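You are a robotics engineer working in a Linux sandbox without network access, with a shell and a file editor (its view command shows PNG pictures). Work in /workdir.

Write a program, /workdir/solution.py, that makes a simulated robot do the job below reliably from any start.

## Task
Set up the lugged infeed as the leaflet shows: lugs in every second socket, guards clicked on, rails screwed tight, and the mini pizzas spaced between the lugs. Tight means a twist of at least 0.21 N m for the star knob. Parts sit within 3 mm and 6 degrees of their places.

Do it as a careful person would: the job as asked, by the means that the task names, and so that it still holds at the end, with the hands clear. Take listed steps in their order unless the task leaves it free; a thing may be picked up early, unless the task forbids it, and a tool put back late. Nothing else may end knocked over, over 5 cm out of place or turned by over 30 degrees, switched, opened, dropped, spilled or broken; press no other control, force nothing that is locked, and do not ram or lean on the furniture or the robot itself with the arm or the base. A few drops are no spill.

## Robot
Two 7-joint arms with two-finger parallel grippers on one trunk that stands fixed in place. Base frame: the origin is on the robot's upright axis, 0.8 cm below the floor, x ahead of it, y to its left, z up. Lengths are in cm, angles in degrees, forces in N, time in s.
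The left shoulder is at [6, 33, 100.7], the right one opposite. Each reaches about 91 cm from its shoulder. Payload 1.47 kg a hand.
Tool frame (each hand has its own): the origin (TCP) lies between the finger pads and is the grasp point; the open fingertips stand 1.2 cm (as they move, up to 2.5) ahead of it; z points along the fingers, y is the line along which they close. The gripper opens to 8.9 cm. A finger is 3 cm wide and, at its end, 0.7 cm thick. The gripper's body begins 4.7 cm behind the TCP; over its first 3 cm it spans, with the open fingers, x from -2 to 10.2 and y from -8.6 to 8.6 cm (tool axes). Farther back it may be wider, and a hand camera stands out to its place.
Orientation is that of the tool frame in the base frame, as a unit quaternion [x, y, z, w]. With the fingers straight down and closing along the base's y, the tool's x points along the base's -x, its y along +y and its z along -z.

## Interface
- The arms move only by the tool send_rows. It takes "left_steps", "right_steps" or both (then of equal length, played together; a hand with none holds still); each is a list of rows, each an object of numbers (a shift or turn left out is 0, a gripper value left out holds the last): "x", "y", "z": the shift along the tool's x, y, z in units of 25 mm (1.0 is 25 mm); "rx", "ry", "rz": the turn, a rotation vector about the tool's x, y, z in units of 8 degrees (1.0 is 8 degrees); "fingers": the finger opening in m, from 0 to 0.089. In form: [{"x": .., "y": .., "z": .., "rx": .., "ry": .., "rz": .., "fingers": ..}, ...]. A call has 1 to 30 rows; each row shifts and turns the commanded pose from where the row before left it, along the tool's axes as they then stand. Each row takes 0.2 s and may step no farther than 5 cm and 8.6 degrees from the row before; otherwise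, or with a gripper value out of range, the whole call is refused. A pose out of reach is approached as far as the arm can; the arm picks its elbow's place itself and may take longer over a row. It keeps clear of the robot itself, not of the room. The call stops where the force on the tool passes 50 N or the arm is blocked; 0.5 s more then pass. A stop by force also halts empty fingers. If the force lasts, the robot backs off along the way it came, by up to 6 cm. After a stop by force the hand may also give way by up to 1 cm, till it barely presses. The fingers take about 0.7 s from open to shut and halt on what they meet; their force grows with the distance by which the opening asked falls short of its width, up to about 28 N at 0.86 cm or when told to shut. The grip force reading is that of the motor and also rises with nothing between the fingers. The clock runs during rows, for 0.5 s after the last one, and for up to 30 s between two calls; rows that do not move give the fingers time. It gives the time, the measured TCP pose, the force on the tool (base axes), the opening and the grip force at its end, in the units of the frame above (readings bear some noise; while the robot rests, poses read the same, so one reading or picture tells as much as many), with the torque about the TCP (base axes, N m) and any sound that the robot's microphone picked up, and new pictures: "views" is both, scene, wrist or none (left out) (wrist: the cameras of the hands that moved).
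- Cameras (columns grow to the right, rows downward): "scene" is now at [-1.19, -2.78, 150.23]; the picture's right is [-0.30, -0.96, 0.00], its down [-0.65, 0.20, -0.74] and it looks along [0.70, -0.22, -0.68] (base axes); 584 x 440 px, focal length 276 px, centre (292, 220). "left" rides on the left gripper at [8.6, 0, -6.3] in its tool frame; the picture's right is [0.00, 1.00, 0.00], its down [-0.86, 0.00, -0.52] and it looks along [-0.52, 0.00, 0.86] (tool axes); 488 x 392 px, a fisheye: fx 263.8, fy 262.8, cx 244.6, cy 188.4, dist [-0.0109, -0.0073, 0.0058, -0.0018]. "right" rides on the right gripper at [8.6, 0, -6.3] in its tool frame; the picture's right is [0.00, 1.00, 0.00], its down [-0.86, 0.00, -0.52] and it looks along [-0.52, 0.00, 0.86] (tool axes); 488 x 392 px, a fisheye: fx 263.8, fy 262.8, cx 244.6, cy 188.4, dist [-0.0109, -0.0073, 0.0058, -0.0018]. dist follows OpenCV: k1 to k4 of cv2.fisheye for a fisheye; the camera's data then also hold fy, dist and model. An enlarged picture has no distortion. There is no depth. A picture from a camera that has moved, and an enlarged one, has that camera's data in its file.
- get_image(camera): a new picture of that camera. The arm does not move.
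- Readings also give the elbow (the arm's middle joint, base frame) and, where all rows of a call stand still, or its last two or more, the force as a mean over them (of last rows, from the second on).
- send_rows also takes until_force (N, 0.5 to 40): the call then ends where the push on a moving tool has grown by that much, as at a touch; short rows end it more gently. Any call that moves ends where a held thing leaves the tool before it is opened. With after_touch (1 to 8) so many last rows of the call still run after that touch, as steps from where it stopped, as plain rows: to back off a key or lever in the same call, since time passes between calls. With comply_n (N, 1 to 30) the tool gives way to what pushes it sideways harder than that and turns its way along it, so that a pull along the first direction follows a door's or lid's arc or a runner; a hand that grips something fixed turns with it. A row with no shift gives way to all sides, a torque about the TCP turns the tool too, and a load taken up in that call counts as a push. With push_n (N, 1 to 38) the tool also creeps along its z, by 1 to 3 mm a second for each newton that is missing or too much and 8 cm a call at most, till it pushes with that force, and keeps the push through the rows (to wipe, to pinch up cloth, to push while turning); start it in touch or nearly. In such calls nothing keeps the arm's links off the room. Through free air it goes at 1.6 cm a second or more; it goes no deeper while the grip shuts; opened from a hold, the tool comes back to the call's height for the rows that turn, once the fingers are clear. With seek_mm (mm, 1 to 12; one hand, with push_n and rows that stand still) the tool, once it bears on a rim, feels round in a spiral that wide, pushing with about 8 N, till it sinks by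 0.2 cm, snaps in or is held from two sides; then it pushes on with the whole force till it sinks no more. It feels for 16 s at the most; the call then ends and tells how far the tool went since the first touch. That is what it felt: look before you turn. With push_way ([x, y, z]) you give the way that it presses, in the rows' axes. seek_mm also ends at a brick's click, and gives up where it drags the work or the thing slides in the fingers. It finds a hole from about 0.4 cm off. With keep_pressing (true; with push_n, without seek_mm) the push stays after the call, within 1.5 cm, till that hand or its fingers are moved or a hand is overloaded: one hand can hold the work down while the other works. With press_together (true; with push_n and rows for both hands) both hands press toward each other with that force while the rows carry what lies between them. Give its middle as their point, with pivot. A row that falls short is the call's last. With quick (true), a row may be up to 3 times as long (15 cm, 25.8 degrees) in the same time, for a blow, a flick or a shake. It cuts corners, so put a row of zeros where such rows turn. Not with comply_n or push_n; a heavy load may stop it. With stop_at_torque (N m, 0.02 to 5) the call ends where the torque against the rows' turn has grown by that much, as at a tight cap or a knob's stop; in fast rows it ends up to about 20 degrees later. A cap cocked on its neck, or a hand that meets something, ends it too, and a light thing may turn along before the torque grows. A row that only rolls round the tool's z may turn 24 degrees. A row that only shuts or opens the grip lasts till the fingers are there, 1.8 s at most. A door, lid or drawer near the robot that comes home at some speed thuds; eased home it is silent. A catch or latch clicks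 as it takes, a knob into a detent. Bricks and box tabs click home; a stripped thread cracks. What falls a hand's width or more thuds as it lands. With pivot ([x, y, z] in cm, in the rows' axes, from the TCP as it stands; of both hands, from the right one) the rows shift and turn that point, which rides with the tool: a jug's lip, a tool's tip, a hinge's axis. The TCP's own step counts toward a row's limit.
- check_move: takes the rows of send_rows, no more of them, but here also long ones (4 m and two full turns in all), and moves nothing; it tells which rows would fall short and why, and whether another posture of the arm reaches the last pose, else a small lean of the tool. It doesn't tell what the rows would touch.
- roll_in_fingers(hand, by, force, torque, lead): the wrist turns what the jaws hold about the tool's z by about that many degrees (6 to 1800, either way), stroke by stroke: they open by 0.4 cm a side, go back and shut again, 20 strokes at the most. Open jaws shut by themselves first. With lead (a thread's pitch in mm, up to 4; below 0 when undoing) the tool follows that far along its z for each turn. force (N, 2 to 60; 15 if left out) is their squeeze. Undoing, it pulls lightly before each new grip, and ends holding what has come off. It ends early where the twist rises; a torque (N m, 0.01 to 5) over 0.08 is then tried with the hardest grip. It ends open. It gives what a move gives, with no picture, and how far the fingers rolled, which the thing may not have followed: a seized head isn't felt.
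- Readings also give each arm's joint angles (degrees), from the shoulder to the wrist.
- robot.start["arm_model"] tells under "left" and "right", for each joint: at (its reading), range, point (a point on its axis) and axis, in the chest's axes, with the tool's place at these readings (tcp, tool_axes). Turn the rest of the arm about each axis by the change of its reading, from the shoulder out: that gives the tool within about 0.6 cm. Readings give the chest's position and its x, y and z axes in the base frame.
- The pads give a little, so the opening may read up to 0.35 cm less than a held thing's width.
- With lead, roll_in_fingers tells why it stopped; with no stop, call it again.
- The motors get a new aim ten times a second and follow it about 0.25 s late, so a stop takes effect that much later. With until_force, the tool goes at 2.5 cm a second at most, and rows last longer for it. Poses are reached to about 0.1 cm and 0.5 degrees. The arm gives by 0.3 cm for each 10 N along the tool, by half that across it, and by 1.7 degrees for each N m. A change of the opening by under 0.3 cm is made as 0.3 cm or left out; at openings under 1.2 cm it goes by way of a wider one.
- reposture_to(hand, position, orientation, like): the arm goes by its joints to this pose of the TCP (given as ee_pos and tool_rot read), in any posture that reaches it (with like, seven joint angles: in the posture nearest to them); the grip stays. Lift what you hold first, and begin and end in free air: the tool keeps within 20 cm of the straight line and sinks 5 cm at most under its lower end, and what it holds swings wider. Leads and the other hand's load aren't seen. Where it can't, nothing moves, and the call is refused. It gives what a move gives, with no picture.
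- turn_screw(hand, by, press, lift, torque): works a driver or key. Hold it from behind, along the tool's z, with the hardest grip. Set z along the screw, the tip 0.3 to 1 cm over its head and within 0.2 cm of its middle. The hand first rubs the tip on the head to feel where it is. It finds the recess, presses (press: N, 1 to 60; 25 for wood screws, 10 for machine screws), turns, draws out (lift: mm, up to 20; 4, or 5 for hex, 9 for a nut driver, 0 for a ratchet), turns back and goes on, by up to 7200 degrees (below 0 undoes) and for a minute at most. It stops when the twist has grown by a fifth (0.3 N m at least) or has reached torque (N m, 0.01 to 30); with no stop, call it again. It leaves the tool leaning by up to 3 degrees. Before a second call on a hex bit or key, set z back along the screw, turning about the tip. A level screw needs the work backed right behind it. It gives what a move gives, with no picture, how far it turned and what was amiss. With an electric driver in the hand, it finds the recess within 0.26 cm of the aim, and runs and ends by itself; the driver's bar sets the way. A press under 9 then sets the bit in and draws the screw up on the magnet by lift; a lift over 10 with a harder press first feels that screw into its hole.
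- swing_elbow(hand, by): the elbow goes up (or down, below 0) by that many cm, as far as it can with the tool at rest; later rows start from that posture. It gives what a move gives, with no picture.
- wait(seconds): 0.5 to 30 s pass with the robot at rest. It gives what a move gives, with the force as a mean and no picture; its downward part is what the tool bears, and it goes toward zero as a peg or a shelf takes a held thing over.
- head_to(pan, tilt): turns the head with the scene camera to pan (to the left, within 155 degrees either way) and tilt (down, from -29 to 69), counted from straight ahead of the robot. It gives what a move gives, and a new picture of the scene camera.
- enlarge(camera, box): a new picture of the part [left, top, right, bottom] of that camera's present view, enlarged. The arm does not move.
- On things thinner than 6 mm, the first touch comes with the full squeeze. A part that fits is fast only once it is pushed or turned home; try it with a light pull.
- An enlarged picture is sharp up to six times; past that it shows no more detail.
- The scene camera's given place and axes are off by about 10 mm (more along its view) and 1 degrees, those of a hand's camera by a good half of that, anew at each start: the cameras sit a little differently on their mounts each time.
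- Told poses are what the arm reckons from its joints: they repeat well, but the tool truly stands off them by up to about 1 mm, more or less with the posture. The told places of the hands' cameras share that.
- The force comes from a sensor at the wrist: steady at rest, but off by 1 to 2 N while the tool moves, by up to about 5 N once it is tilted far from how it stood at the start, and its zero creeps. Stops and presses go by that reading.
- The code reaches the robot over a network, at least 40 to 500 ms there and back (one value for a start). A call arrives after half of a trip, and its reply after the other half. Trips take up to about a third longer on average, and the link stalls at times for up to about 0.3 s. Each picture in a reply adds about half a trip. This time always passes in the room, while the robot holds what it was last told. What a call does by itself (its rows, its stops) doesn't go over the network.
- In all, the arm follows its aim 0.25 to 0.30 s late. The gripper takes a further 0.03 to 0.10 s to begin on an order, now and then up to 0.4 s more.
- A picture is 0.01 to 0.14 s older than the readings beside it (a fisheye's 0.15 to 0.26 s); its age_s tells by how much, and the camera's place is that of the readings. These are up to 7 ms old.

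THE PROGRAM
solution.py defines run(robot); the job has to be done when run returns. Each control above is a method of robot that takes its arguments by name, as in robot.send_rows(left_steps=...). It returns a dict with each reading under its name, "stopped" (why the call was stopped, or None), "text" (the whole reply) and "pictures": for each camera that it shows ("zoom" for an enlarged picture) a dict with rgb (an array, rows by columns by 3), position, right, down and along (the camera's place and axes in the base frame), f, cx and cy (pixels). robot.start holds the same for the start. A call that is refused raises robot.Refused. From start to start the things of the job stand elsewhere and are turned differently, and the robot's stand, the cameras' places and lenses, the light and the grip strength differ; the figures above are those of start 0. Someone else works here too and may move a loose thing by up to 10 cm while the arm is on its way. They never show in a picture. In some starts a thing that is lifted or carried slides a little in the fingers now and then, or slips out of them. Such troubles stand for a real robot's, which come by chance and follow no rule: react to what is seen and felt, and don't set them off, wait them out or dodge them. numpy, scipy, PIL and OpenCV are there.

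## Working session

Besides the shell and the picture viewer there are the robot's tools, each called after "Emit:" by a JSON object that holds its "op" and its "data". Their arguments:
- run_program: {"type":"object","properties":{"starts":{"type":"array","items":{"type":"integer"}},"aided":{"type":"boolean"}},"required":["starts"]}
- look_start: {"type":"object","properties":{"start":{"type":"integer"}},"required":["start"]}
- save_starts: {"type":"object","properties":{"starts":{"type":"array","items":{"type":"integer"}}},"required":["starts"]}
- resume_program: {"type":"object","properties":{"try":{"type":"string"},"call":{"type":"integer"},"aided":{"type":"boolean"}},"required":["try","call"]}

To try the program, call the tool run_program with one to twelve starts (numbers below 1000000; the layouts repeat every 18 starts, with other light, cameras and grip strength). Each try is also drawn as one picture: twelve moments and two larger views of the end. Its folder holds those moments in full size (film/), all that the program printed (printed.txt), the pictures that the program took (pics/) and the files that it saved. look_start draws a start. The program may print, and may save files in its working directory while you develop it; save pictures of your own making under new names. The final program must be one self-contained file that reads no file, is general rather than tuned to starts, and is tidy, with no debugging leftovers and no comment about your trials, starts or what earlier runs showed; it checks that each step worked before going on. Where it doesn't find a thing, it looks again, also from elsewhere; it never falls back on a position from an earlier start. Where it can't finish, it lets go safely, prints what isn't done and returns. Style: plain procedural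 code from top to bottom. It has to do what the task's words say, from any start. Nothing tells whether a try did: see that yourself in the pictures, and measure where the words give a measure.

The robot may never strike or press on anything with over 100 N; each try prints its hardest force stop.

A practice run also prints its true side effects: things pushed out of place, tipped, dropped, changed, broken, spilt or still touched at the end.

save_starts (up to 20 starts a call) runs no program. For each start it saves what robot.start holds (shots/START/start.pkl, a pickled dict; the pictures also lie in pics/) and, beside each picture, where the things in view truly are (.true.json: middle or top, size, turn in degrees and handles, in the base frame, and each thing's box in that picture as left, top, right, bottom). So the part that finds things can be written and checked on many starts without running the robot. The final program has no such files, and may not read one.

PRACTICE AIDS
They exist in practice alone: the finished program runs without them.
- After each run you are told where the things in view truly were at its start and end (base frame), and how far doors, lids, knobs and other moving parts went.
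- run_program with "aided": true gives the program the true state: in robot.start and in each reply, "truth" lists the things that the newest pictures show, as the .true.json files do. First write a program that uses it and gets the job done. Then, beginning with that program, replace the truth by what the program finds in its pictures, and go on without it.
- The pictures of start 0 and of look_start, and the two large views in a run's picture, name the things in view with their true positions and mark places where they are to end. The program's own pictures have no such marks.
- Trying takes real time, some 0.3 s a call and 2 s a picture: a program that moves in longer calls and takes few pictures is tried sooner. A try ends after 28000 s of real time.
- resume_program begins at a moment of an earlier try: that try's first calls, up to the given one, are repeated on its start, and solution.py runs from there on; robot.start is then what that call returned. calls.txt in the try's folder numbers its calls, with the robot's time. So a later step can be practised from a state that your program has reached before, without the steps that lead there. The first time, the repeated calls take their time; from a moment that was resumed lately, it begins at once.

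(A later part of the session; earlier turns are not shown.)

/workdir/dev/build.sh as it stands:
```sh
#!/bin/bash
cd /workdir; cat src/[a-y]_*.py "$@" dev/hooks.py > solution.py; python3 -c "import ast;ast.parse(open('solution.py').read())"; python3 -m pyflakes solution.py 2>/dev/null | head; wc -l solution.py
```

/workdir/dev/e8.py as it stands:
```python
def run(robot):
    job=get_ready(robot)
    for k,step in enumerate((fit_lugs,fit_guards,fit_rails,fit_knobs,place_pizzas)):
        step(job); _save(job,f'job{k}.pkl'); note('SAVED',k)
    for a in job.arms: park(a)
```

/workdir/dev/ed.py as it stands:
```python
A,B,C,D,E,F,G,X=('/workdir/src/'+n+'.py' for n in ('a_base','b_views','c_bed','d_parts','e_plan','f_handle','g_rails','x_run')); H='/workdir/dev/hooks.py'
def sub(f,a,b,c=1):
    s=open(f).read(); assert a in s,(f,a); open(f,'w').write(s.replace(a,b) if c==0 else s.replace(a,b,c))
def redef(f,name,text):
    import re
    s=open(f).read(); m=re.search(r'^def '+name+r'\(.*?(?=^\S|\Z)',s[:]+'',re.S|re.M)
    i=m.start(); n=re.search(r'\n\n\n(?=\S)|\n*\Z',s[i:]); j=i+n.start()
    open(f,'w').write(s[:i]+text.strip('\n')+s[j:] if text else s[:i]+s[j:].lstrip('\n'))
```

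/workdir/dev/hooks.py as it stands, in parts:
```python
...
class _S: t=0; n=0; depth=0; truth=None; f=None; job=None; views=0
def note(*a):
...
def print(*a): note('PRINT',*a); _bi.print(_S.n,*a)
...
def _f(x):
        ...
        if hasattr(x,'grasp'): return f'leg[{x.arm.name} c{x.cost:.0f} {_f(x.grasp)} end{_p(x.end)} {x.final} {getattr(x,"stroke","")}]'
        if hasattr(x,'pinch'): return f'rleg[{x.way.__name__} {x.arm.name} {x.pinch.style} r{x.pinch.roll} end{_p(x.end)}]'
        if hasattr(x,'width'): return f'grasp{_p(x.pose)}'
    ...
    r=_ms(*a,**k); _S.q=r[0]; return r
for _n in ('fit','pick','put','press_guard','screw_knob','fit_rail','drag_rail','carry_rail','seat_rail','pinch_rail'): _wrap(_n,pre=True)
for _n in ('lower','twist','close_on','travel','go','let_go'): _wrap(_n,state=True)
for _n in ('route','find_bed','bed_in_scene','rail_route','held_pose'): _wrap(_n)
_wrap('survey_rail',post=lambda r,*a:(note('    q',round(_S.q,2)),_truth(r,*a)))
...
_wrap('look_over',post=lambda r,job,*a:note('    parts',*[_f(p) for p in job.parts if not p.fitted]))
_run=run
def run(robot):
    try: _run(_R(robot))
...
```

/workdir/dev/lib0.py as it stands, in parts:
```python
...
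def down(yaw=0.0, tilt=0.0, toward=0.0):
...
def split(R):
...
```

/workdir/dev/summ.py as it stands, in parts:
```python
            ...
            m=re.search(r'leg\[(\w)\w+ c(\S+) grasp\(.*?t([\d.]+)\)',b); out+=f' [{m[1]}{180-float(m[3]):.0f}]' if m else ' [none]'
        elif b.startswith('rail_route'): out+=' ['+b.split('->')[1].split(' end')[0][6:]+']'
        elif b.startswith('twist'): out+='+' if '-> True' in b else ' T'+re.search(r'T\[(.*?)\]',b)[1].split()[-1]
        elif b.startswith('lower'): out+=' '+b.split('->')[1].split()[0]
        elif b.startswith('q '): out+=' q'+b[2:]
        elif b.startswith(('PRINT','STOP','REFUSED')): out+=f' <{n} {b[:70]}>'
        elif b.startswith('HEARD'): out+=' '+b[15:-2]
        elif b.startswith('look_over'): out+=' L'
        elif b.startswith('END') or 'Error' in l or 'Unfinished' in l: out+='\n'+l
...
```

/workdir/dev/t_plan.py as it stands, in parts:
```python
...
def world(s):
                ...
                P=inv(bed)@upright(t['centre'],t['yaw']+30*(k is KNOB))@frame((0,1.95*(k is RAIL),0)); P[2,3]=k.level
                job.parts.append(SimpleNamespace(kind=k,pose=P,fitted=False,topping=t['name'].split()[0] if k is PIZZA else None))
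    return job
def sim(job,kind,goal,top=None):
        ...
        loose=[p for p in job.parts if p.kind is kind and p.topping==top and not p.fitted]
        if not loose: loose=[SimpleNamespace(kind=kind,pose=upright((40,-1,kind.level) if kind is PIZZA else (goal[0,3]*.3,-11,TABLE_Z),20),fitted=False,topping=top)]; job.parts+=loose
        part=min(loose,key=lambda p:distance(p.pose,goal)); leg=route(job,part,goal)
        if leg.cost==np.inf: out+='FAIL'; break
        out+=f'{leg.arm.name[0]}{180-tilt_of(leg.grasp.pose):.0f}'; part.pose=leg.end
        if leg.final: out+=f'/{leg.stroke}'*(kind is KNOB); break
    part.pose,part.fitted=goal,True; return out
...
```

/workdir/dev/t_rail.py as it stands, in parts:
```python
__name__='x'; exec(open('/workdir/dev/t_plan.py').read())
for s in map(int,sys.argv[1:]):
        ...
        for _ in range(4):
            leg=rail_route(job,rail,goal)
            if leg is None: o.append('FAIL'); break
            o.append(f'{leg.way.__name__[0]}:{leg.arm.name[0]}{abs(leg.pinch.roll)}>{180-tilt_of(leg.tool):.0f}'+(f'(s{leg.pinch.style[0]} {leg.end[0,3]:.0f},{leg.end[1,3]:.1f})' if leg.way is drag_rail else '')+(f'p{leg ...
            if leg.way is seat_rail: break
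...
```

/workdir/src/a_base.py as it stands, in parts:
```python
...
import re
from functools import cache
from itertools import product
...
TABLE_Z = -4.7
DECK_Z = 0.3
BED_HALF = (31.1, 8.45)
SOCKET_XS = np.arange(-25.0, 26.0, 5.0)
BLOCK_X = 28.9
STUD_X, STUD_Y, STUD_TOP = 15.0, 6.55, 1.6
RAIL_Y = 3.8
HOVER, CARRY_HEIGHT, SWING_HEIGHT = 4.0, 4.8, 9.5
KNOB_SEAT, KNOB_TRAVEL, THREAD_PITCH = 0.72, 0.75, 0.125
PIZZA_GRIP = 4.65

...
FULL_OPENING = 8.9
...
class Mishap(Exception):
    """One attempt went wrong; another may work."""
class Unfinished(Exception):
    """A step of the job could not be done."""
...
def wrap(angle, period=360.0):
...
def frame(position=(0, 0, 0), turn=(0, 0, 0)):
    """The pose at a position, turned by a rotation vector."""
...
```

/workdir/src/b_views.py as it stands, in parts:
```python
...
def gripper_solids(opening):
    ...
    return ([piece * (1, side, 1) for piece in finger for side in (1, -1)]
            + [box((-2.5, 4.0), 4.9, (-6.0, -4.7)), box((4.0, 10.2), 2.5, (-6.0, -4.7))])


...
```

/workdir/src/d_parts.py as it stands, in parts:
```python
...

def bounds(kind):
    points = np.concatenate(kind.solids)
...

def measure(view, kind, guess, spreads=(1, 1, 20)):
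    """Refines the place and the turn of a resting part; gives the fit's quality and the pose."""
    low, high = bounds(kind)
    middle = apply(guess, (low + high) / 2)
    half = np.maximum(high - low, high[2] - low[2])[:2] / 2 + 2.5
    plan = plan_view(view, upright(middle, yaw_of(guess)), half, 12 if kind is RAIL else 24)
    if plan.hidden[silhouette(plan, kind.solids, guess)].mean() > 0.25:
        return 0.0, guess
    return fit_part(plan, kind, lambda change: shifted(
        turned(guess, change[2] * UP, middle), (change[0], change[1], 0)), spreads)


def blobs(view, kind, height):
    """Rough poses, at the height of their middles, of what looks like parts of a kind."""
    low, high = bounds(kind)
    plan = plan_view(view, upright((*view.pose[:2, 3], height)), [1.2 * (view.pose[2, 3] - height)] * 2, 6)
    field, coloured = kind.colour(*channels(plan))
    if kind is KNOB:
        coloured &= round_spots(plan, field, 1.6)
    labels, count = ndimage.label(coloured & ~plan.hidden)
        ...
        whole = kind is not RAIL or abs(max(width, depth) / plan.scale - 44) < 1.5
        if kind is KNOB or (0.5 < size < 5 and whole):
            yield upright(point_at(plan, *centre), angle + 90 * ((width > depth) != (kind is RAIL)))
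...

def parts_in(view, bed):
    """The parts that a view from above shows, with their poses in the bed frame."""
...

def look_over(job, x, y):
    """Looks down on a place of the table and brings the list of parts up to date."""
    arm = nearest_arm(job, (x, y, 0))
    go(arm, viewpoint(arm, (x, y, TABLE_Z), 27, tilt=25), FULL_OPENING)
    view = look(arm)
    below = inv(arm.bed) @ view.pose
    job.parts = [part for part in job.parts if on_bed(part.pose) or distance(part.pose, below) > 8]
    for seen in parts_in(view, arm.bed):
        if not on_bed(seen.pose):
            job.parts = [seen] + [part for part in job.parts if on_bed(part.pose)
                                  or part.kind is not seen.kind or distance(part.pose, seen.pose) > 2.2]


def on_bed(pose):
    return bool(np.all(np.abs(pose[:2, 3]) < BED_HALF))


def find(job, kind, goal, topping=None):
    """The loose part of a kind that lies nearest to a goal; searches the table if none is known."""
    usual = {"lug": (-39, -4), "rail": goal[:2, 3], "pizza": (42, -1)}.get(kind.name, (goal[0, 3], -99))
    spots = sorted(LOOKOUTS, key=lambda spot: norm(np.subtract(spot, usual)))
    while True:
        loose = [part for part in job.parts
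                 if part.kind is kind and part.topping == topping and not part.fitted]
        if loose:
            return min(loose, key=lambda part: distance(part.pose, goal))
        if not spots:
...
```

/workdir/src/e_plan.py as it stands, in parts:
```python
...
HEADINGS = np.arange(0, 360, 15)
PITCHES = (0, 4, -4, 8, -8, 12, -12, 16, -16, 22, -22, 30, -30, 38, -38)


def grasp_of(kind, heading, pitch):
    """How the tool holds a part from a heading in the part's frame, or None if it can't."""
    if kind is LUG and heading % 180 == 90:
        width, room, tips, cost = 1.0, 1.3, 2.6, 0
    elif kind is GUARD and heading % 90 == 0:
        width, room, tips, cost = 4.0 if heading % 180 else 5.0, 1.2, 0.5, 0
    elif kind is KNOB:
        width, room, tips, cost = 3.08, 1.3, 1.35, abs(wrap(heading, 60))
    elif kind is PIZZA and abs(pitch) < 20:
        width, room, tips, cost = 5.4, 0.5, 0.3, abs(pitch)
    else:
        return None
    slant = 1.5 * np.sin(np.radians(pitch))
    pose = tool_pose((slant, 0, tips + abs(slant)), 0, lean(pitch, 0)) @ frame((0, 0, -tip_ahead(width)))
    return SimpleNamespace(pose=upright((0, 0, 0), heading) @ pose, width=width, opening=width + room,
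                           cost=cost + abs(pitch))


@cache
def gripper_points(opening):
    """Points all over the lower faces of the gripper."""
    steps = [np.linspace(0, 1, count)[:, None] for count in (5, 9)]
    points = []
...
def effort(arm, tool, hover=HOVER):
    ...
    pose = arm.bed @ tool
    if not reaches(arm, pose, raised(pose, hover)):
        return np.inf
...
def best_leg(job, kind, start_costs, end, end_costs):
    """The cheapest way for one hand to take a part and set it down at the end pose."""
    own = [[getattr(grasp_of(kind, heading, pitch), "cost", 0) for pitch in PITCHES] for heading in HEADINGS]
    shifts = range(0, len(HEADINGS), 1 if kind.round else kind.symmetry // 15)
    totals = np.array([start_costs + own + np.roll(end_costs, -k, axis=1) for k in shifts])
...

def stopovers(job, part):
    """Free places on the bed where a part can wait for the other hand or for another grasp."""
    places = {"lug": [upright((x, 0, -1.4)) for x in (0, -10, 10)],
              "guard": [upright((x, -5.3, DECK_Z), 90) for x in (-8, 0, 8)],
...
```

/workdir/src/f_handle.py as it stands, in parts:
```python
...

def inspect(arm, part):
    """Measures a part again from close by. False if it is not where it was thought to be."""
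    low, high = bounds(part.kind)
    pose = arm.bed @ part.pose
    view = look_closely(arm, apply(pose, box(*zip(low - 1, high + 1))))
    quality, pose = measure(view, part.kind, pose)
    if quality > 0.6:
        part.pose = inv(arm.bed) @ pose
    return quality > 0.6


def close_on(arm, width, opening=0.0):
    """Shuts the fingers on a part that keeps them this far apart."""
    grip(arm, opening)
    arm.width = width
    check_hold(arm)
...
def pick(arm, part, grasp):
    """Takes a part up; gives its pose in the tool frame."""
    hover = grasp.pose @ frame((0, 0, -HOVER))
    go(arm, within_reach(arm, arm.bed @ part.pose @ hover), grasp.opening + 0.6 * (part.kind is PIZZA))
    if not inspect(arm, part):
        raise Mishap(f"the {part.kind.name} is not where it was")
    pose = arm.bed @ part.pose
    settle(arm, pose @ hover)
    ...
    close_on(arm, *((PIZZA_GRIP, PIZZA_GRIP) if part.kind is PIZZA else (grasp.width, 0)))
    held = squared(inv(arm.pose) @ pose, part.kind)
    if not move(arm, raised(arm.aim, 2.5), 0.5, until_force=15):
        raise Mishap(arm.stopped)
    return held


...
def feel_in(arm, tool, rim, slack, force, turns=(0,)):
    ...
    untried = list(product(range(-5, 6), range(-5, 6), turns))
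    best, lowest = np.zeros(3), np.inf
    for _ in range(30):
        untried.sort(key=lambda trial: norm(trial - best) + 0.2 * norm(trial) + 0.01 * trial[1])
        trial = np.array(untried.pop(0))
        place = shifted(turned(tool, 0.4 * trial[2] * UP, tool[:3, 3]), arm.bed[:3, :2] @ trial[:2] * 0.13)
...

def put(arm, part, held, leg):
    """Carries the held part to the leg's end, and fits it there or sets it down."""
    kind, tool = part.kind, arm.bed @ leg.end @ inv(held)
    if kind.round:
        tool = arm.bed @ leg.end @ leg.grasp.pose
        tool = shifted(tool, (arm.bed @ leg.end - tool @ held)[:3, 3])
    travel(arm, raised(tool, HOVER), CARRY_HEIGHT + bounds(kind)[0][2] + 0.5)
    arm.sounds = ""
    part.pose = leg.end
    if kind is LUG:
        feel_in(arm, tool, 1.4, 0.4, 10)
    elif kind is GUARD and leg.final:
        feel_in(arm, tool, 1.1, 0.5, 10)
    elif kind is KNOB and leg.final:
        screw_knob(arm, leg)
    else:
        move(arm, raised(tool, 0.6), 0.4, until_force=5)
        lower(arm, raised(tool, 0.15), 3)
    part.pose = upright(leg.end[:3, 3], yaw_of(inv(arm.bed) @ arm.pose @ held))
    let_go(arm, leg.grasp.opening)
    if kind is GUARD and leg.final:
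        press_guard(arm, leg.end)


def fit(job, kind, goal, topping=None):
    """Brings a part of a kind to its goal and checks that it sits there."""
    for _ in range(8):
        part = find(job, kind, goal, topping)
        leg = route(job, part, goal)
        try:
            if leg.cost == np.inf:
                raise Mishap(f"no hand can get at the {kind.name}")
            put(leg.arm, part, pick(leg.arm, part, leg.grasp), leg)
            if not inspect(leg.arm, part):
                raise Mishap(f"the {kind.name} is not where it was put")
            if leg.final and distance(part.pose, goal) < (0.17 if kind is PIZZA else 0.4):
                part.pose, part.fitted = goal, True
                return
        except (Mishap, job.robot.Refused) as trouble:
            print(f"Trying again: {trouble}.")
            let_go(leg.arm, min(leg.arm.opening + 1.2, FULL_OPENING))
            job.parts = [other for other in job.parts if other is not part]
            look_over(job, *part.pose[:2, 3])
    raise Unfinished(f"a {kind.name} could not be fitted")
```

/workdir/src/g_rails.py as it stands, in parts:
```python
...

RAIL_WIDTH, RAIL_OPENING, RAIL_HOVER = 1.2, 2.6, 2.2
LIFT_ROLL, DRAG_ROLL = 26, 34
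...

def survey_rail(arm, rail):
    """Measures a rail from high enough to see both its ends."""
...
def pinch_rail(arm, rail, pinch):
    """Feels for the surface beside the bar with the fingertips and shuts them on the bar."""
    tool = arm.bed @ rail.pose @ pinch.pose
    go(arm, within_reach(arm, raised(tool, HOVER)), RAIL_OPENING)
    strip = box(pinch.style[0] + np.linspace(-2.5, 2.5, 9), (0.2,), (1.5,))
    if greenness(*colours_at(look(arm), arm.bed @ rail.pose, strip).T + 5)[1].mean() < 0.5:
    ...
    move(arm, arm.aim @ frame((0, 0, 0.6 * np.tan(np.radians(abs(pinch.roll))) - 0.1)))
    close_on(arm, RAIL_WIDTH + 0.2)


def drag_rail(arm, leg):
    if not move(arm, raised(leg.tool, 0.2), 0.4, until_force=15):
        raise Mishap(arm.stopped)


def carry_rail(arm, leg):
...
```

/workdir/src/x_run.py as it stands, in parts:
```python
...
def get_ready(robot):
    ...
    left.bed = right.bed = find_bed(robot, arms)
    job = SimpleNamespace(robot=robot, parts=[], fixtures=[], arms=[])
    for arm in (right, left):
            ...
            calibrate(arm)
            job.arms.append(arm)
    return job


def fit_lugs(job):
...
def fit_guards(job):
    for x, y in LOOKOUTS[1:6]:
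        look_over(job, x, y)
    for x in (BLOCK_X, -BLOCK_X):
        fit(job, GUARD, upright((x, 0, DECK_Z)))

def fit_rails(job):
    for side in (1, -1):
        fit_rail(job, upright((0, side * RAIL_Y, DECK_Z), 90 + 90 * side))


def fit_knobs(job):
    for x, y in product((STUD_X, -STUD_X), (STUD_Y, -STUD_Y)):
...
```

```bash
cd /workdir && python3 - <<'EOF'
exec(open('/workdir/dev/ed.py').read())
sub(A,'PIZZA_GRIP = 4.65','SNUG, TIGHT = 0.24, 0.36\nPIZZA_GRIP = 4.65')
sub(A,'DECK_Z = 0.3\n','DECK_Z = 0.3\nLUG_SEAT = -1.4\n')
sub(B,'''box((4.0, 10.2), 2.5, (-6.0, -4.7))])''','''box((4.0, 10.2), 2.5, (-6.0, -4.7)),
               box(4.2, 4.2, (-16.0, -7.7))])''')
s=open(D).read()
i,j=s.index('LOBES = '),s.index('def bounds(')
s=s[:i]+'''def make_kind(name, colour, solids, levels, symmetry, least_quality):
    """A kind of part. Its levels are the heights at which it may rest, the usual one first."""
    return SimpleNamespace(name=name, colour=colour, solids=solids, levels=levels, symmetry=symmetry,
                           least_quality=least_quality, round=symmetry < 180, righted=None)


def toppled(kind, width, height, yaw=0, angle=90, underside=()):
    """The kind as it lies after falling over, to be gripped across a width at its former height."""
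    solids = [*kind.solids, *underside]
    fall = frame(turn=(0, angle, 0)) @ upright((0, 0, -height), yaw)
    middle = -apply(fall, np.concatenate(solids))[:, 2].min()
    fall = raised(fall, middle)
    fallen = make_kind(kind.name, kind.colour, [apply(fall, solid) for solid in solids],
                       (TABLE_Z, DECK_Z, TABLE_Z + 2), 360, 0.45)
    fallen.righted, fallen.fall, fallen.width, fallen.middle = kind, fall, width, middle
    return fallen


BLADE = np.r_[box(0.5, 1.3, (1.5, 4.48)), box(0.4, 1.4, (1.5, 4.48)), box(0.4, 1.3, (1.4, 4.58))]
PEG = box(0.4, 0.6, (0, 1.5))
STRIP = np.r_[box(22.0, (-0.2, 0.6), (1.5,)), box(22.0, (0.6,), (0.3,))]
LOBES = np.concatenate([rings((0.67, 1.42), (0.75, 1.67), (0.75, 2.45), (0.58, 2.7), middle=(x, 0))
                        for x in (-0.9, 0.9)])
STAR = [apply(upright((0, 0, 0), yaw), LOBES) for yaw in (0, 60, 120)]
HUB = rings((0.96, 0), (0.96, 1.5))
CRUST = rings((2.7, 0.2), (2.7, 1.2), (2.5, 1.7))

LUG = make_kind("lug", blueness, [BLADE], (TABLE_Z + 0.6, LUG_SEAT, DECK_Z), 180, 0.25)
GUARD = make_kind("guard", yellowness, [box(2.0, 2.5, (0, 2.0))], (TABLE_Z, DECK_Z), 180, 0.45)
RAIL = make_kind("rail", greenness, [STRIP], (TABLE_Z, DECK_Z, 2.5), 360, 0.4)
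KNOB = make_kind("knob", blackness, STAR, (TABLE_Z, DECK_Z, KNOB_SEAT + 0.5), 60, 0.6)
PIZZA = make_kind("pizza", brownness, [CRUST], (TABLE_Z + 0.8, DECK_Z, TABLE_Z), 15, 0.55)
KINDS = [LUG, GUARD, RAIL, KNOB, PIZZA]
FALLEN = [toppled(LUG, 2.8, 3.3, underside=[PEG]), toppled(LUG, 1.0, 3.3, 90, underside=[PEG]),
          toppled(GUARD, 5.0, 1.0), toppled(GUARD, 4.0, 1.0, 90),
          toppled(KNOB, 3.08, 2.05, angle=70, underside=[HUB])]
LOOKOUTS = [(-39, -4), (-36, -14), (-18, -14), (0, -14), (18, -14), (36, -14), (42, -1),
            (-24, 17), (24, 17), (-34, 19), (34, 19), (-52, -6), (54, -6), (-20, 0), (0, 0), (20, 0)]


'''+s[j:]
open(D,'w').write(s)
redef(D,'measure','''
def measure(view, kind, guess, spreads=(1, 1, 20)):
    """Refines a part's pose; gives the fit's quality and the pose.

    The spreads tell how far x, y and the turn may be off; three more also free the height and the tilt.
    """
    low, high = bounds(kind)
    middle = apply(guess, (low + high) / 2)
    half = np.maximum(high - low, high[2] - low[2])[:2] / 2 + 2.5
    plan = plan_view(view, upright(middle, yaw_of(guess)), half, 12 if kind is RAIL else 24)
    if plan.hidden[silhouette(plan, kind.solids, guess)].mean() > 0.45:
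        return 0.0, guess

    def place(change):
        x, y, turn, z, *tilt = np.r_[change, 0, 0, 0][:6]
        return shifted(turned(guess, (*tilt, turn), middle), (x, y, z))

    return fit_part(plan, kind, place, spreads)
''')
redef(D,'parts_in','''
def seen_at(view, bed, level):
    """The view for parts at a level: for those on the table, the bed is masked."""
    if level >= LUG_SEAT - 0.5:
        return view
    hidden = view.hidden | silhouette(view, [box((x, x + 3.1), BED_HALF[1], (DECK_Z,))
                                             for x in np.arange(-31, 30, 3.1)], bed, 1)
    return SimpleNamespace(**{**vars(view), "hidden": hidden})


def parts_in(view, bed, kind, level):
    """The parts of a kind that a view from above shows at a level, with poses in the bed frame."""
    view, middle = seen_at(view, bed, level), np.mean(bounds(kind), axis=0)
    for blob in blobs(view, kind, bed[2, 3] + level + middle[2]):
        if on_bed(inv(bed) @ blob) != (level >= LUG_SEAT):
            continue
        turns = {"lug": (0, yaw_of(bed) - yaw_of(blob)), "guard": (0, 90), "knob": (0, 20, 40)}.get(kind.name, (0,))
        if kind.righted:
            turns = range(0, 360, 45 if kind.name == "knob" else 90)
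        quality, pose = max((measure(view, kind, blob @ upright((0, 0, 0), turn) @ frame(-middle))
                             for turn in turns), key=lambda fit: fit[0])
        if quality >= kind.least_quality:
            pose = with_tabs_right(view, pose) if kind is RAIL else pose
            yield SimpleNamespace(kind=kind, pose=inv(bed) @ pose, fitted=False, placed=False,
                                  quality=quality - 0.03 * kind.levels.index(level) - 0.05 * bool(kind.righted),
                                  topping=topping_of(view, pose) if kind is PIZZA else None)
''')
redef(D,'look_over','''
def look_over(job, x, y):
    """Looks down on a place and brings the list of parts up to date.

    Once a part has gone astray, its kind is also looked for on the bed and lying on its side.
    """
    arm = nearest_arm(job, (x, y, 0))
    go(arm, viewpoint(arm, (x, y, TABLE_Z), 27, tilt=25), FULL_OPENING)
    view = look(arm)
    for part in job.parts:
        if part.fitted and part.kind is not RAIL:
            view.hidden |= silhouette(view, part.kind.solids, arm.bed @ part.pose, 1)
    seen = [part for kind in KINDS + FALLEN for level in kind.levels
            if kind.name == job.astray or (level == kind.levels[0] and not kind.righted)
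            for part in parts_in(view, arm.bed, kind, level)]
    below = inv(arm.bed) @ view.pose
    older = [part for part in job.parts if not part.fitted and distance(part.pose, below) > 5]
    job.parts = [part for part in job.parts if part.fitted]
    for part in sorted(seen, key=lambda part: -part.quality) + older:
        if all(other.kind.name != part.kind.name or distance(other.pose, part.pose) > 2.9 for other in job.parts):
            job.parts.append(part)
''')
sub(D,'''if part.kind is kind and part.topping == topping and not part.fitted]''','''if part.kind.name == kind.name and part.topping == topping and not part.fitted]''')
sub(D,'key=lambda part: distance(part.pose, goal))','key=lambda part: distance(part.pose, goal) - 100 * on_bed(part.pose))')
sub(D,'    if kind is KNOB:\n        coloured &=','    if kind.name == "knob":\n        coloured &=')
sub(D,'if kind is KNOB or (0.5','if kind.name == "knob" or (0.5')

sub(E,'30, -30, 38, -38)','30, -30, 38, -38, 52, 60)')
redef(E,'grasp_of','''
def grasp_of(kind, heading, pitch):
    """How the tool holds a part from a heading in the part's frame, or None if it can't."""
    slant = ahead = 1.5 * np.sin(np.radians(pitch))
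    if kind.righted and heading % 180 == 0:
        width, room, tips, cost, ahead = kind.width, 1.2, max(kind.middle - abs(slant), 0.25), 0, 0
    elif pitch > 40:
        return None
    elif kind is LUG and heading % 180 == 90:
        width, room, tips, cost = 1.0, 1.3, 2.6, 0
    elif kind is GUARD and heading % 90 == 0:
        width, room, tips, cost = 4.0 if heading % 180 else 5.0, 1.2, 0.5, 0
    elif kind is KNOB:
        width, room, tips, cost = 3.08, 1.3, 1.35, abs(wrap(heading, 60))
    elif kind is PIZZA and abs(pitch) < 20:
        width, room, tips, cost = 5.4, 0.5, 0.3, abs(pitch)
    else:
        return None
    pose = tool_pose((ahead, 0, tips + abs(slant)), 0, lean(pitch, 0)) @ frame((0, 0, -tip_ahead(width)))
    return SimpleNamespace(pose=upright((0, 0, 0), heading) @ pose, width=width, opening=width + room,
                           cost=cost + abs(pitch))
''')
sub(E,'if not reaches(arm, pose, raised(pose, hover)):','if tilt_of(pose) < 115 or not reaches(arm, pose, raised(pose, hover)):')
redef(E,'stopovers','''
def stopovers(job, part, kind):
    """Free places where a part can wait, lying as a kind, for the other hand or another grasp."""
    if kind.righted:
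        places = [upright((x, y, z), yaw) for x, (y, z), yaw in
                  product((-21, -8, 0, 8, 21), ((-5.3, DECK_Z), (-15, TABLE_Z)), (0, 180))]
    else:
        places = {"lug": [upright((x, 0, LUG_SEAT)) for x in (0, -10, 10)],
                  "guard": [upright((x, -5.3, DECK_Z), 90) for x in (-8, 0, 8)],
                  "knob": [upright((x, -STUD_Y, DECK_Z)) for x in (-8, 0, 8)],
                  "pizza": [upright((x, 0, DECK_Z)) for x in (0, -10, 10)]}[kind.name]
    columns = obstacles(job, part)[1:]
    return [place for place in places if clearance(columns, apply(place, np.concatenate(kind.solids))) > 0]


def cheapest(legs):
    return min(legs, key=lambda leg: leg.cost, default=SimpleNamespace(cost=np.inf))


def righting_leg(job, part, start):
    """The leg that stands a fallen part up, once it has been laid out where that can be done."""
    kind = part.kind
    ends = [place @ upright((0, 0, 0), yaw) @ inv(kind.fall) for place in stopovers(job, part, kind.righted)
            for yaw in range(0, 360, 180 if kind.righted is LUG else 90)]
    ends = [(end, grasp_costs(job, part, end)) for end in ends]

    def onward(costs):
        return cheapest(best_leg(job, kind, costs, *end) for end in ends)

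    if part.placed and onward(start).cost < np.inf:
        return onward(start)
    legs = []
    for place in stopovers(job, part, kind):
        middle = grasp_costs(job, part, place)
        legs.append(best_leg(job, kind, start, place, middle))
        legs[-1].cost += onward(middle).cost + 0.2 * distance(place, part.pose)
    return cheapest(legs)
''')
redef(E,'route','''
def route(job, part, goal, failures=0):
    """The next leg of a part's way: straight to the goal, or to a stopover.

    After failures, the grasps are shuffled more and more, so that the same one isn't tried forever.
    """
    start = grasp_costs(job, part, part.pose)
    start += np.random.default_rng(failures).uniform(0, 20 * max(failures - 1, 0), start.shape)
    if part.kind.righted:
        return righting_leg(job, part, start)
    end = grasp_costs(job, part, goal)
    strokes = strokes_of(end)
    if part.kind is KNOB:
        end = np.where(strokes > 0, end + 2000 / np.maximum(strokes, 1), np.inf)
    best = best_leg(job, part.kind, start, goal, end)
    best.final, best.stroke = True, strokes[best.index]
    for place in stopovers(job, part, part.kind) if best.cost > end.min() + 35 else ():
        middle = grasp_costs(job, part, place)
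        leg = best_leg(job, part.kind, start, place, middle)
        leg.cost += 25 + best_leg(job, part.kind, middle, goal, end).cost - 2 * min(middle.min(), 30)
        if leg.cost < best.cost - 100 * part.placed * best.final:
            best = leg
    return best
''')
sub(E,'''    own = [[getattr(grasp_of(kind, heading, pitch), "cost", 0) for pitch in PITCHES] for heading in HEADINGS]
''','''    own = np.abs(PITCHES) * (1 + (kind is PIZZA)) + np.abs(wrap(HEADINGS, 60))[:, None] * (kind is KNOB)
''')
s=open(E).read()
s=s.replace('width, room, tips, cost, ahead = kind.width, 1.2, max(kind.middle - abs(slant), 0.25), 0, 0','width, room, tips, ahead = kind.width, 1.2, max(kind.middle - abs(slant), 0.25), 0')
s=s.replace('width, room, tips, cost =','width, room, tips =').replace('1.0, 1.3, 2.6, 0','1.0, 1.3, 2.6').replace('1.2, 0.5, 0\n','1.2, 0.5\n').replace('1.35, abs(wrap(heading, 60))','1.35').replace('0.3, abs(pitch)','0.3').replace('opening=width + room,\n                           cost=cost + abs(pitch))','opening=width + room)')
open(E,'w').write(s)

redef(F,'inspect','''
def inspect(arm, part):
    """Measures a part again from close by; one that doesn't suit its level may lie on something."""
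    low, high = bounds(part.kind)
    guess = arm.bed @ part.pose
    view = seen_at(look_closely(arm, apply(guess, box(*zip(low - 1, high + 1)))), arm.bed, part.pose[2, 3])
    quality, pose = measure(view, part.kind, guess)
    if quality < 0.7:
        loose_quality, loose_pose = measure(view, part.kind, pose, (1, 1, 20, 1.5, 20, 20))
        if loose_quality > quality + 0.15:
            quality, pose = loose_quality - 0.1, loose_pose
    if quality < 0.55:
        raise Mishap(f"the {part.kind.name} is not where it was")
    part.pose = inv(arm.bed) @ pose
''')
sub(F,'''    if not inspect(arm, part):
        raise Mishap(f"the {part.kind.name} is not where it was")
    pose =''','''    inspect(arm, part)
    pose =''')
sub(F,'''    held = squared(inv(arm.pose) @ pose, part.kind)
    if not move(arm, raised(arm.aim, 2.5), 0.5, until_force=15):
        raise Mishap(arm.stopped)
    return held
''','''    return squared(inv(arm.pose) @ pose, part.kind)


def carry(arm, part, tool):
    """Lifts the held part and brings it over a pose of the tool."""
    if not move(arm, raised(arm.aim, 2.5), 0.5, until_force=15):
        raise Mishap(f"the {part.kind.name} is stuck")
    hanging = 1.9 if part.kind.name == "lug" else 0.5
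    travel(arm, within_reach(arm, raised(tool, HOVER)), CARRY_HEIGHT + hanging)
''')
sub(F,'Takes a part up; gives','Takes hold of a part; gives')
sub(F,'''    best, lowest = np.zeros(3), np.inf
''','''    best, lowest = np.zeros(3), np.inf
    if not move(arm, raised(tool, rim + 0.4), 0.45, until_force=8):
        raise Mishap("something is in the way")
''')
redef(F,'screw_knob','''
def held_twist(arm):
    """The mean of several readings of the torque with which the knob resists."""
    return np.mean([arm.robot.wait(seconds=0.5)[arm.name + "_torque"][2] for _ in range(6)])


def screw_knob(arm, leg):
    """Screws the held knob down its stud, stroke by stroke, and in small steps once it resists.

    It is done when the twist reads TIGHT, or has read SNUG and the lobes push the pads apart.
    """
    tool, axis = arm.bed @ leg.end @ leg.grasp.pose, (arm.bed @ leg.end)[:3, 3]
    strokes, careful, best, narrowest = 0, 0, 0.0, arm.opening
    while strokes * leg.stroke < 9 * 360:
        done = (heading_and_swing(tool)[0] - heading_and_swing(arm.aim)[0] + 20) % 360 - 20
        if done > leg.stroke - 2:
            strokes += 1
            if strokes == 1 + 400 // leg.stroke and move(arm, raised(arm.aim, 0.9), 0.15, until_force=7):
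                raise Mishap("the knob did not catch the thread")
            release(arm, leg.grasp.opening)
            twist(arm, axis, done)
            settle(arm, raised(tool, max(0, KNOB_TRAVEL - THREAD_PITCH * strokes * leg.stroke / 360)))
            close_on(arm, leg.grasp.width)
            move(arm, raised(arm.aim, -0.15))
            narrowest = min(narrowest, arm.opening)
        elif careful:
            twist(arm, axis, -4, 2)
            careful, best = careful - 1, max(best, held_twist(arm))
            if best > TIGHT or (best > SNUG and arm.opening > narrowest + 0.13):
                return
        elif not twist(arm, axis, done - leg.stroke, 23.9 if (strokes + 1) * leg.stroke < 1700 else 8,
                       stop_at_torque=0.12):
            careful = 15
    raise Mishap("the knob did not get tight")
''')
redef(F,'put','''
def put(arm, part, held, leg):
    """Carries the held part to the leg's end, and fits it there or sets it down."""
    kind, end, tool = part.kind, leg.end, arm.bed @ leg.end @ inv(held)
    if kind.round:
        tool = arm.bed @ end @ leg.grasp.pose
        tool = shifted(tool, (arm.bed @ end - tool @ held)[:3, 3])
    if tilt_of(end) > 45:
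        kind, end, held = kind.righted, end @ kind.fall, held @ kind.fall
    on_stud = kind is KNOB and leg.final and distance(part.pose, end) < 0.6
    if not on_stud:
        carry(arm, part, tool)
    arm.sounds = ""
    if kind is LUG:
        feel_in(arm, tool, -LUG_SEAT, 0.5, 10)
    elif kind is GUARD and leg.final:
        feel_in(arm, tool, 1.1, 0.5, 10)
    elif not on_stud:
        rest = raised(tool, KNOB_TRAVEL * (kind is KNOB and leg.final))
        if move(arm, raised(rest, 0.6), 0.4, until_force=4):
            settle(arm, raised(rest, 0.5))
            lower(arm, rest, 3, 0.1 if kind is PIZZA else 0.4)
    if kind is KNOB and leg.final:
        screw_knob(arm, leg)
    part.kind, part.placed = kind, True
    part.pose = upright(end[:3, 3], yaw_of(inv(arm.bed) @ arm.pose @ held))
    let_go(arm, leg.grasp.opening)
    if kind is GUARD and leg.final:
        press_guard(arm, end)


def set_down(arm):
    """Lowers whatever the hand still holds until it rests on something, and lets go."""
    if holds(arm):
        arm.width = None
        move(arm, raised(arm.aim, TABLE_Z + 2 - (inv(arm.bed) @ arm.aim)[2, 3]), 0.3, until_force=3)
    let_go(arm, max(arm.opening + 1.2, 2.3))


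def recover(job, arm, part, trouble):
    """Frees the hand after a mishap and looks for the part where the hand last had it."""
    print(f"Trying again, since {trouble}.")
    if holds(arm) and part.kind is not RAIL:
        with suppress(Mishap, job.robot.Refused):
            x, _, z = (inv(arm.bed) @ arm.aim)[:3, 3]
            spot = apply(arm.bed, (np.clip(x, -9, 9), -5.3 if part.kind.name != "pizza" else -15, z))
            carry(arm, part, shifted(arm.aim, spot - arm.aim[:3, 3]))
    x, y = (part.pose if part.kind is RAIL else inv(arm.bed) @ arm.pose)[:2, 3]
    set_down(arm)
    job.parts = [other for other in job.parts if other is not part]
    job.astray = part.kind.name
    look_over(job, x, y)
''')
redef(F,'fit','''
def fit(job, kind, goal, topping=None):
    """Brings a part of a kind to its goal and checks that it sits there."""
    failures = 0
    for _ in range(14):
        part = find(job, kind, goal, topping)
        leg = route(job, part, goal, failures)
        if leg.cost == np.inf:
            job.parts = [other for other in job.parts if other is not part]
            continue
        try:
            put(leg.arm, part, pick(leg.arm, part, leg.grasp), leg)
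            inspect(leg.arm, part)
        except (Mishap, job.robot.Refused) as trouble:
            failures += 1
            recover(job, leg.arm, part, trouble)
            continue
        if leg.final and norm((part.pose - goal)[:3, 3]) < (0.17 if kind is PIZZA else 0.4):
            part.pose, part.fitted = goal, True
            return
    raise Unfinished(f"a {kind.name} could not be fitted")
''')
sub(A,'from functools import cache','from contextlib import suppress\nfrom functools import cache')

s=open(G).read()
i,j=s.index('RAIL_WIDTH,'),s.index('def survey_rail(')
s=s[:i]+'''RAIL_HOVER = 2.2
EASY_ROLL, MOST_ROLL = 18, 26


def bar_pinch(heading, pitch, roll):
    """A grip across the middle of the bar, with the tool rolled about the bar to reach farther."""
    middle = (0, 0, 0.75 + 0.35 * abs(np.sin(np.radians(roll))))
    pose = frame(middle, (roll, 0, 0)) @ tool_pose((0, 0, 0), heading, lean(pitch, 0))
    lowest = apply(pose, gripper_solids(2.6)[:2])[..., 2].min()
    return SimpleNamespace(pose=pose @ frame((0, 0, (0.1 - lowest) / pose[2, 2])), middle=middle,
                           roll=roll, width=1.4, opening=2.6, cost=abs(roll) + 0.2 * abs(pitch))


def tab_pinch(x, heading, pitch):
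    """A grip across a tab, whose sides stay square to the pads however far the tool leans."""
    slant = 1.5 * np.sin(np.radians(pitch))
    tip = (x, -2.6 - slant * (heading < 0), 0.1 + slant)
    pose = tool_pose(tip, heading, lean(pitch, heading)) @ frame((0, 0, -tip_ahead(4.2)))
    return SimpleNamespace(pose=pose, middle=tip, roll=0, width=3.0, opening=4.2, cost=pitch)


def workable(job, rail, arm, tool, opening):
    return (effort(arm, tool, RAIL_HOVER) < np.inf and
            clearance(obstacles(job, rail), apply(raised(tool, 0.3), gripper_points(opening))) > 0.3)


def first_holds(job, rail, pose, pinches):
    """The arms and pinches that work on the rail at a pose, the easiest first."""
    options = sorted(product(job.arms, pinches), key=lambda option: option[1].cost + 0.1 * effort(
        option[0], pose @ option[1].pose, RAIL_HOVER))
    return ((arm, pinch) for arm, pinch in options if workable(job, rail, arm, pose @ pinch.pose, pinch.opening))


def rail_legs(job, rail, way, pinches, end_for):
    """The ways to take the rail to an end pose, where the tool is rolled as little as it can be."""
    for arm, pinch in first_holds(job, rail, rail.pose, pinches):
        for roll in sorted(range(-MOST_ROLL, MOST_ROLL + 1, 2), key=abs)[:1 if way is drag_rail else None]:
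            tool = end_for(arm) @ turned(pinch.pose, (roll - pinch.roll, 0, 0), pinch.middle)
            if workable(job, rail, arm, tool, pinch.opening):
                yield SimpleNamespace(arm=arm, pinch=pinch, way=way, end=end_for(arm), tool=arm.bed @ tool)


def rail_routes(job, rail, goal):
    """A rail is dragged within easy reach, carried to the deck, and from there set on its studs."""
    rolls = range(-MOST_ROLL, MOST_ROLL + 1, 2)
    if rail.placed and on_bed(rail.pose):
        pinches = [bar_pinch(*style) for style in product((0, 180), PITCHES[:11], rolls)]
        yield from rail_legs(job, rail, seat_rail, pinches, lambda arm: goal)
    lifts = [bar_pinch(heading, 0, roll) for heading, roll in product((0, 180), rolls)]
    drags = [tab_pinch(*style) for style in product((-STUD_X, STUD_X), (90, -90), range(0, 56, 4))]

    def strain(pose):
        roll = next((pinch.cost for _, pinch in first_holds(job, rail, pose, lifts)), np.inf)
        return max(roll, EASY_ROLL - 4) + 0.3 * distance(pose, rail.pose)

    present = strain(rail.pose)
    if present > EASY_ROLL:
        (x, y), yaw = rail.pose[:2, 3], 180 * round(yaw_of(rail.pose) / 180)
        places = [upright((x + np.sign(x) * shift, new_y, TABLE_Z), yaw) for shift, new_y in
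                  product(range(0, 15, 2), np.arange(11.8 if yaw else 15.2, 18, 0.9))]
        for cost, place in sorted(((strain(place), place) for place in places), key=lambda pair: pair[0]):
            if cost < present - 3:
                yield from rail_legs(job, rail, drag_rail, drags, lambda arm: place)
    yield from rail_legs(job, rail, carry_rail, lifts, lambda arm: shifted(goal, (10 * arm.side, 0.18 * goal[1, 3], 0)))


'''+s[j:]
s=s.replace('raised(tool, HOVER)), RAIL_OPENING)','raised(tool, HOVER)), pinch.opening)').replace('pinch.style[0] + np.linspace','pinch.middle[0] + np.linspace').replace('close_on(arm, RAIL_WIDTH + 0.2)','close_on(arm, pinch.width)')
s=s.replace('Feels for the surface beside the bar with the fingertips and shuts them on the bar.','Feels for the surface beside the rail with the fingertips, and shuts them.')
open(G,'w').write(s)
redef(G,'drag_rail','''
def drag_rail(arm, leg):
    if not move(arm, raised(leg.tool, arm.aim[2, 3] + 0.1 - leg.tool[2, 3]), 0.4, until_force=15):
        raise Mishap("the rail is stuck")
''')
redef(G,'fit_rail','''
def fit_rail(job, goal, side):
    """Brings the rail from one side of the table to its goal and checks that it lies there."""
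    for _ in range(12):
        rail = find(job, RAIL, upright((25 * side, 17, 0)))
        arm = nearest_arm(job, rail.pose[:3, 3])
        try:
            survey_rail(arm, rail)
            if distance(rail.pose, goal) < 0.3:
                rail.pose, rail.fitted = goal, True
                return
            leg = next(rail_routes(job, rail, goal), None)
            if leg is None:
                raise Unfinished("no hand can get at a rail")
            arm = leg.arm
            pinch_rail(arm, rail, leg.pinch)
            leg.way(arm, leg)
            rail.pose, rail.placed = leg.end, True
            let_go(arm, leg.pinch.opening)
        except (Mishap, job.robot.Refused) as trouble:
            if arm.width:
                rail.pose = inv(arm.bed) @ arm.pose @ inv(leg.pinch.pose)
            recover(job, arm, rail, trouble)
    raise Unfinished("a rail could not be fitted")
''')
redef(X,'fit_rails','''
def fit_rails(job):
    near_side = nearest_arm(job, (0, 0, 0)).side
    fit_rail(job, upright((0, RAIL_Y, DECK_Z), 180), near_side)
    fit_rail(job, upright((0, -RAIL_Y, DECK_Z)), -near_side)
''')
sub(X,'fixtures=[], arms=[])','fixtures=[], arms=[], astray=None)')
sub(X,'''    for x, y in LOOKOUTS[1:6]:
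        look_over(job, x, y)
''','')
sub(X,'''            job.arms.append(arm)
''','''            job.arms.append(arm)
    for x, y in LOOKOUTS[6::-1]:
        look_over(job, x, y)
''')
sub(X,'upright((x, 0, -1.4))','upright((x, 0, LUG_SEAT))')
sub(H,"{x.pinch.style} r{x.pinch.roll}","{x.pinch.middle[0]} c{x.pinch.cost} r{x.pinch.roll}")
sub(H,"_run=run\n",'''_carry=carry
def carry(arm,part,tool):
    held=inv(arm.pose)@arm.bed@part.pose; _carry(arm,part,tool)
    if _S.truth and part.kind.righted is None:
        look_closely(arm,apply(arm.pose@held,box(3,3,(0,4))))
        T=[t for t in _S.truth if part.kind.name in t['name'] and norm(t['centre']-arm.pose[:3,3])<6]
        if T: note('INHAND',apply(inv(arm.pose),T[0]['centre'])-apply(held,(0,0,bounds(part.kind)[1][2]/2)),T[0]['tilt'])
_run=run
''')
sub('/workdir/dev/summ.py',"elif b.startswith('rail_route'): out+=' ['+b.split('->')[1].split(' end')[0][6:]+']'","elif b.startswith(('> drag_r','> carry_r','> seat_r')): out+=' ['+b[2]+b.split('rleg[w')[1].split(' end')[0]+']'\n        elif b.startswith('INHAND'):\n            v=[float(x) for x in re.findall(r'-?[\\d.]+',b)]\n            if max(map(abs,v[:3]))>.28 or v[3]>2: out+=' {'+b+'}'\n        elif b.startswith('held_twist'): out+=b.split('->')[1].strip().replace('0.','.')")
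sub('/workdir/dev/summ.py',"b.startswith(('PRINT','STOP','REFUSED')): out+=f' <{n} {b[:70]}>'","b.startswith(('PRINT','STOP','REFUSED')) and 'torque grew' not in b: out+=f' <{n} {b.replace(\"PRINT Trying again, since \",\"\").split(\"hand): \")[-1][:45]}>'")
sub('/workdir/dev/summ.py',"elif b.startswith('q '): out+=' q'+b[2:]","elif b.startswith('q '): out+=' q'+b[2:] if float(b[2:])<.8 else ''")
sub(H,"'rail_route','held_pose')","'held_twist')")
P='/workdir/dev/t_plan.py'
sub(P,'k.level\n','k.levels[0]\n'); sub(P,'kind.level)','kind.levels[0])'); sub(P,'fitted=False,','fitted=False,placed=False,',0); sub(P,'part.pose=leg.end\n','part.pose=leg.end; part.placed=True\n')
P='/workdir/dev/t_rail.py'
sub(P,'rail_route(job,rail,goal)','next(rail_routes(job,rail,goal),None); rail.placed=True'); sub(P,'s{leg.pinch.style[0]}','s{leg.pinch.middle[0]}'); sub(P,"+(f'p{leg.pinch.style[2]}' if leg.pinch.style[2] else '')",'')
EOF
(timeout 550 python3 dev/t_rail.py $(seq 0 17) 32 68 &  timeout 550 python3 dev/t_plan.py $(seq 0 17) 32 68 | grep FAIL; wait); dev/build.sh dev/e8.py
```

```text
0 | d:l0>16(s-15.0 -38,15.2) c:l20>16 s:r0>0 | d:l0>16(s-15.0 -38,15.2) c:l20>0 s:r0>0 | c:r12>0 s:r0>0 | c:r12>0 s:r0>0 1
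1 | c:l18>2 s:l0>13 | c:l18>0 s:r0>0 | d:r0>16(s-15.0 27,17.0) c:r14>0 s:r0>0 | d:r0>16(s-15.0 27,17.0) c:r14>0 s:r0>0 1
2 | c:l14>0 s:l0>9 | c:l14>0 s:l0>0 | d:r0>28(s15.0 33,15.2) c:r18>2 s:r0>9 | d:r0>28(s15.0 33,15.2) c:r18>0 s:r0>0 1
3 | d:l0>24(s-15.0 -36,15.2) c:l22>12 s:r0>12 | d:l0>24(s-15.0 -36,15.2) c:l22>0 s:r0>0 | c:r10>0 s:r0>0 | c:r10>0 s:r0>0 1
4 | d:l0>24(s-15.0 -28,15.2) c:l14>2 s:l0>13 | d:l0>24(s-15.0 -28,15.2) c:l14>0 s:r0>0 | d:r0>20(s-15.0 26,15.2) c:r14>0 s:r0>2 | d:r0>20(s-15.0 26,15.2) c:r14>0 s:r0>0 1
5 | c:l12>0 s:l0>0 | c:l12>0 s:l0>0 | d:r0>12(s15.0 28,15.2) c:r14>2 s:r0>16 | d:r0>12(s15.0 28,15.2) c:r14>0 s:l0>0 1
6 | d:l0>12(s-15.0 -25,15.2) c:l14>6 s:l0>22 | d:l0>12(s-15.0 -25,15.2) c:l14>0 s:l0>2 | d:r0>28(s15.0 34,15.2) c:r22>0 s:r0>2 | d:r0>28(s15.0 34,15.2) c:r22>0 s:r0>0 2
7 | d:l0>20(s-15.0 -30,15.2) c:l14>6 s:r0>8 | d:l0>20(s-15.0 -30,15.2) c:l14>0 s:r0>0 | c:r10>0 s:r0>0 | c:r10>0 s:r0>0 1
8 | c:l16>0 s:l0>9 | c:l16>0 s:r0>0 | d:r0>16(s15.0 20,16.1) c:r14>0 s:r0>2 | d:r0>16(s15.0 20,16.1) c:r14>0 s:r0>0 1
9 | d:l0>28(s-15.0 -35,15.2) c:l22>8 s:r2>22 | d:l0>28(s-15.0 -35,15.2) c:l22>0 s:r0>0 | c:r16>0 s:r0>0 | c:r16>0 s:r0>0 1
10 | d:l0>24(s-15.0 -25,15.2) c:l16>0 s:l0>6 | d:l0>24(s-15.0 -25,15.2) c:l16>0 s:l0>0 | d:r0>16(s15.0 27,16.1) c:r14>0 s:r0>9 | d:r0>16(s15.0 27,16.1) c:r14>0 s:l0>0 1
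11 | d:l0>28(s-15.0 -33,15.2) c:l20>14 s:r0>4 | d:l0>28(s-15.0 -33,15.2) c:l20>0 s:r0>0 | c:r14>0 s:r0>0 | c:r14>0 s:r0>0 1
12 | d:l0>16(s-15.0 -25,15.2) c:l14>6 s:r0>4 | d:l0>16(s-15.0 -25,15.2) c:l14>0 s:l0>2 | c:r16>0 s:r0>0 | c:r16>0 s:r0>0 1
13 | d:l0>36(s15.0 -34,11.8) c:l20>12 s:l6>25 | d:l0>36(s15.0 -34,11.8) c:l20>0 s:l0>4 | d:r0>24(s-15.0 28,15.2) c:r16>2 s:r0>9 | d:r0>24(s-15.0 28,15.2) c:r16>0 s:r0>0 2
14 | FAIL | FAIL | FAIL | FAIL 1
15 | d:l0>12(s-15.0 -36,15.2) c:l14>8 s:r0>0 | d:l0>12(s-15.0 -36,15.2) c:l14>0 s:r0>0 | c:r16>0 s:r0>0 | c:r16>0 s:r0>0 1
16 | c:l16>0 s:l0>6 | c:l16>0 s:l0>0 | d:r0>12(s15.0 25,15.2) c:r14>0 s:r0>6 | d:r0>12(s15.0 25,15.2) c:r14>0 s:r0>0 1
17 | c:r8>0 s:r0>0 | c:r8>0 s:r0>0 | c:r0>0 s:r0>0 | c:r0>0 s:r0>0 1
32 | d:l0>8(s-15.0 -24,15.2) c:l14>8 s:r0>0 | d:l0>8(s-15.0 -24,15.2) c:l14>0 s:r0>0 | d:r0>12(s-15.0 28,15.2) c:r14>0 s:r0>0 | d:r0>12(s-15.0 28,15.2) c:r14>0 s:r0>0 1
68 | c:r2>0 s:r0>0 | c:r2>0 s:r0>0 | c:r0>0 s:r0>0 | c:r0>0 s:r0>0 1
1 l4r0 l4r0 l12 l0 l0 l0 | r0 l0l0 | l8/120 r0/240 l0/240 r0/240 | FAIL r4 r0 r0 r0 2
2 l0r0 l30 l8 l0 l0 l0 | l0r0 r0l0 | l0/240 r8/120 l0/240 r0/240 | FAIL r12 r4 r8 r0 2
4 l4r0 l4r0 l12 l0 l0 l0 | r0 r0l0 | l8/120 r0/240 l0/240 r0/240 | FAIL r8 r0 r0 r0 2
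5 l4r0 l12 l0 l0 l0 l0 | r0 l0 | l0/240 r8/120 l0/240 l0/240 | FAIL FAIL r4 r0 r0 2
8 l0r0 l30 l8 l0 l0 l0 | r0 l0l0 | l4/120 r0/240 l0/240 r0/240 | FAIL r8 r0 r0 r0 2
9 l0r8 l0r8 l16 l4 l0 l0 | r0 l0 | l22/120 r0/240 l0/240 r0/240 | FAIL r8 r0 r0 r0 2
10 l0r4 l22 l4 l0 l0 l0 | r0 l0 | l4/120 r4/120 l0/240 r0/240 | FAIL FAIL r4 r0 r0 2
13 l16r4 l16r4 l22 l8 l0 l0 | r0 l4l0 | l22/60 r8/120 l0/240 r0/240 | FAIL r16 r0 r0 r0 2
14 l22r12 l22r12 l38 l16 l4 l0 | FAIL l0 | r8l22/60 r30/60 l0/240 r0/240 | FAIL FAIL r12 r8 r4 2
16 l0r0 l22 l4 l0 l0 l0 | r0 l12l0 | l0/240 r4/120 l0/240 r0/240 | FAIL r12 r0 r0 r0 2
1509 solution.py
```

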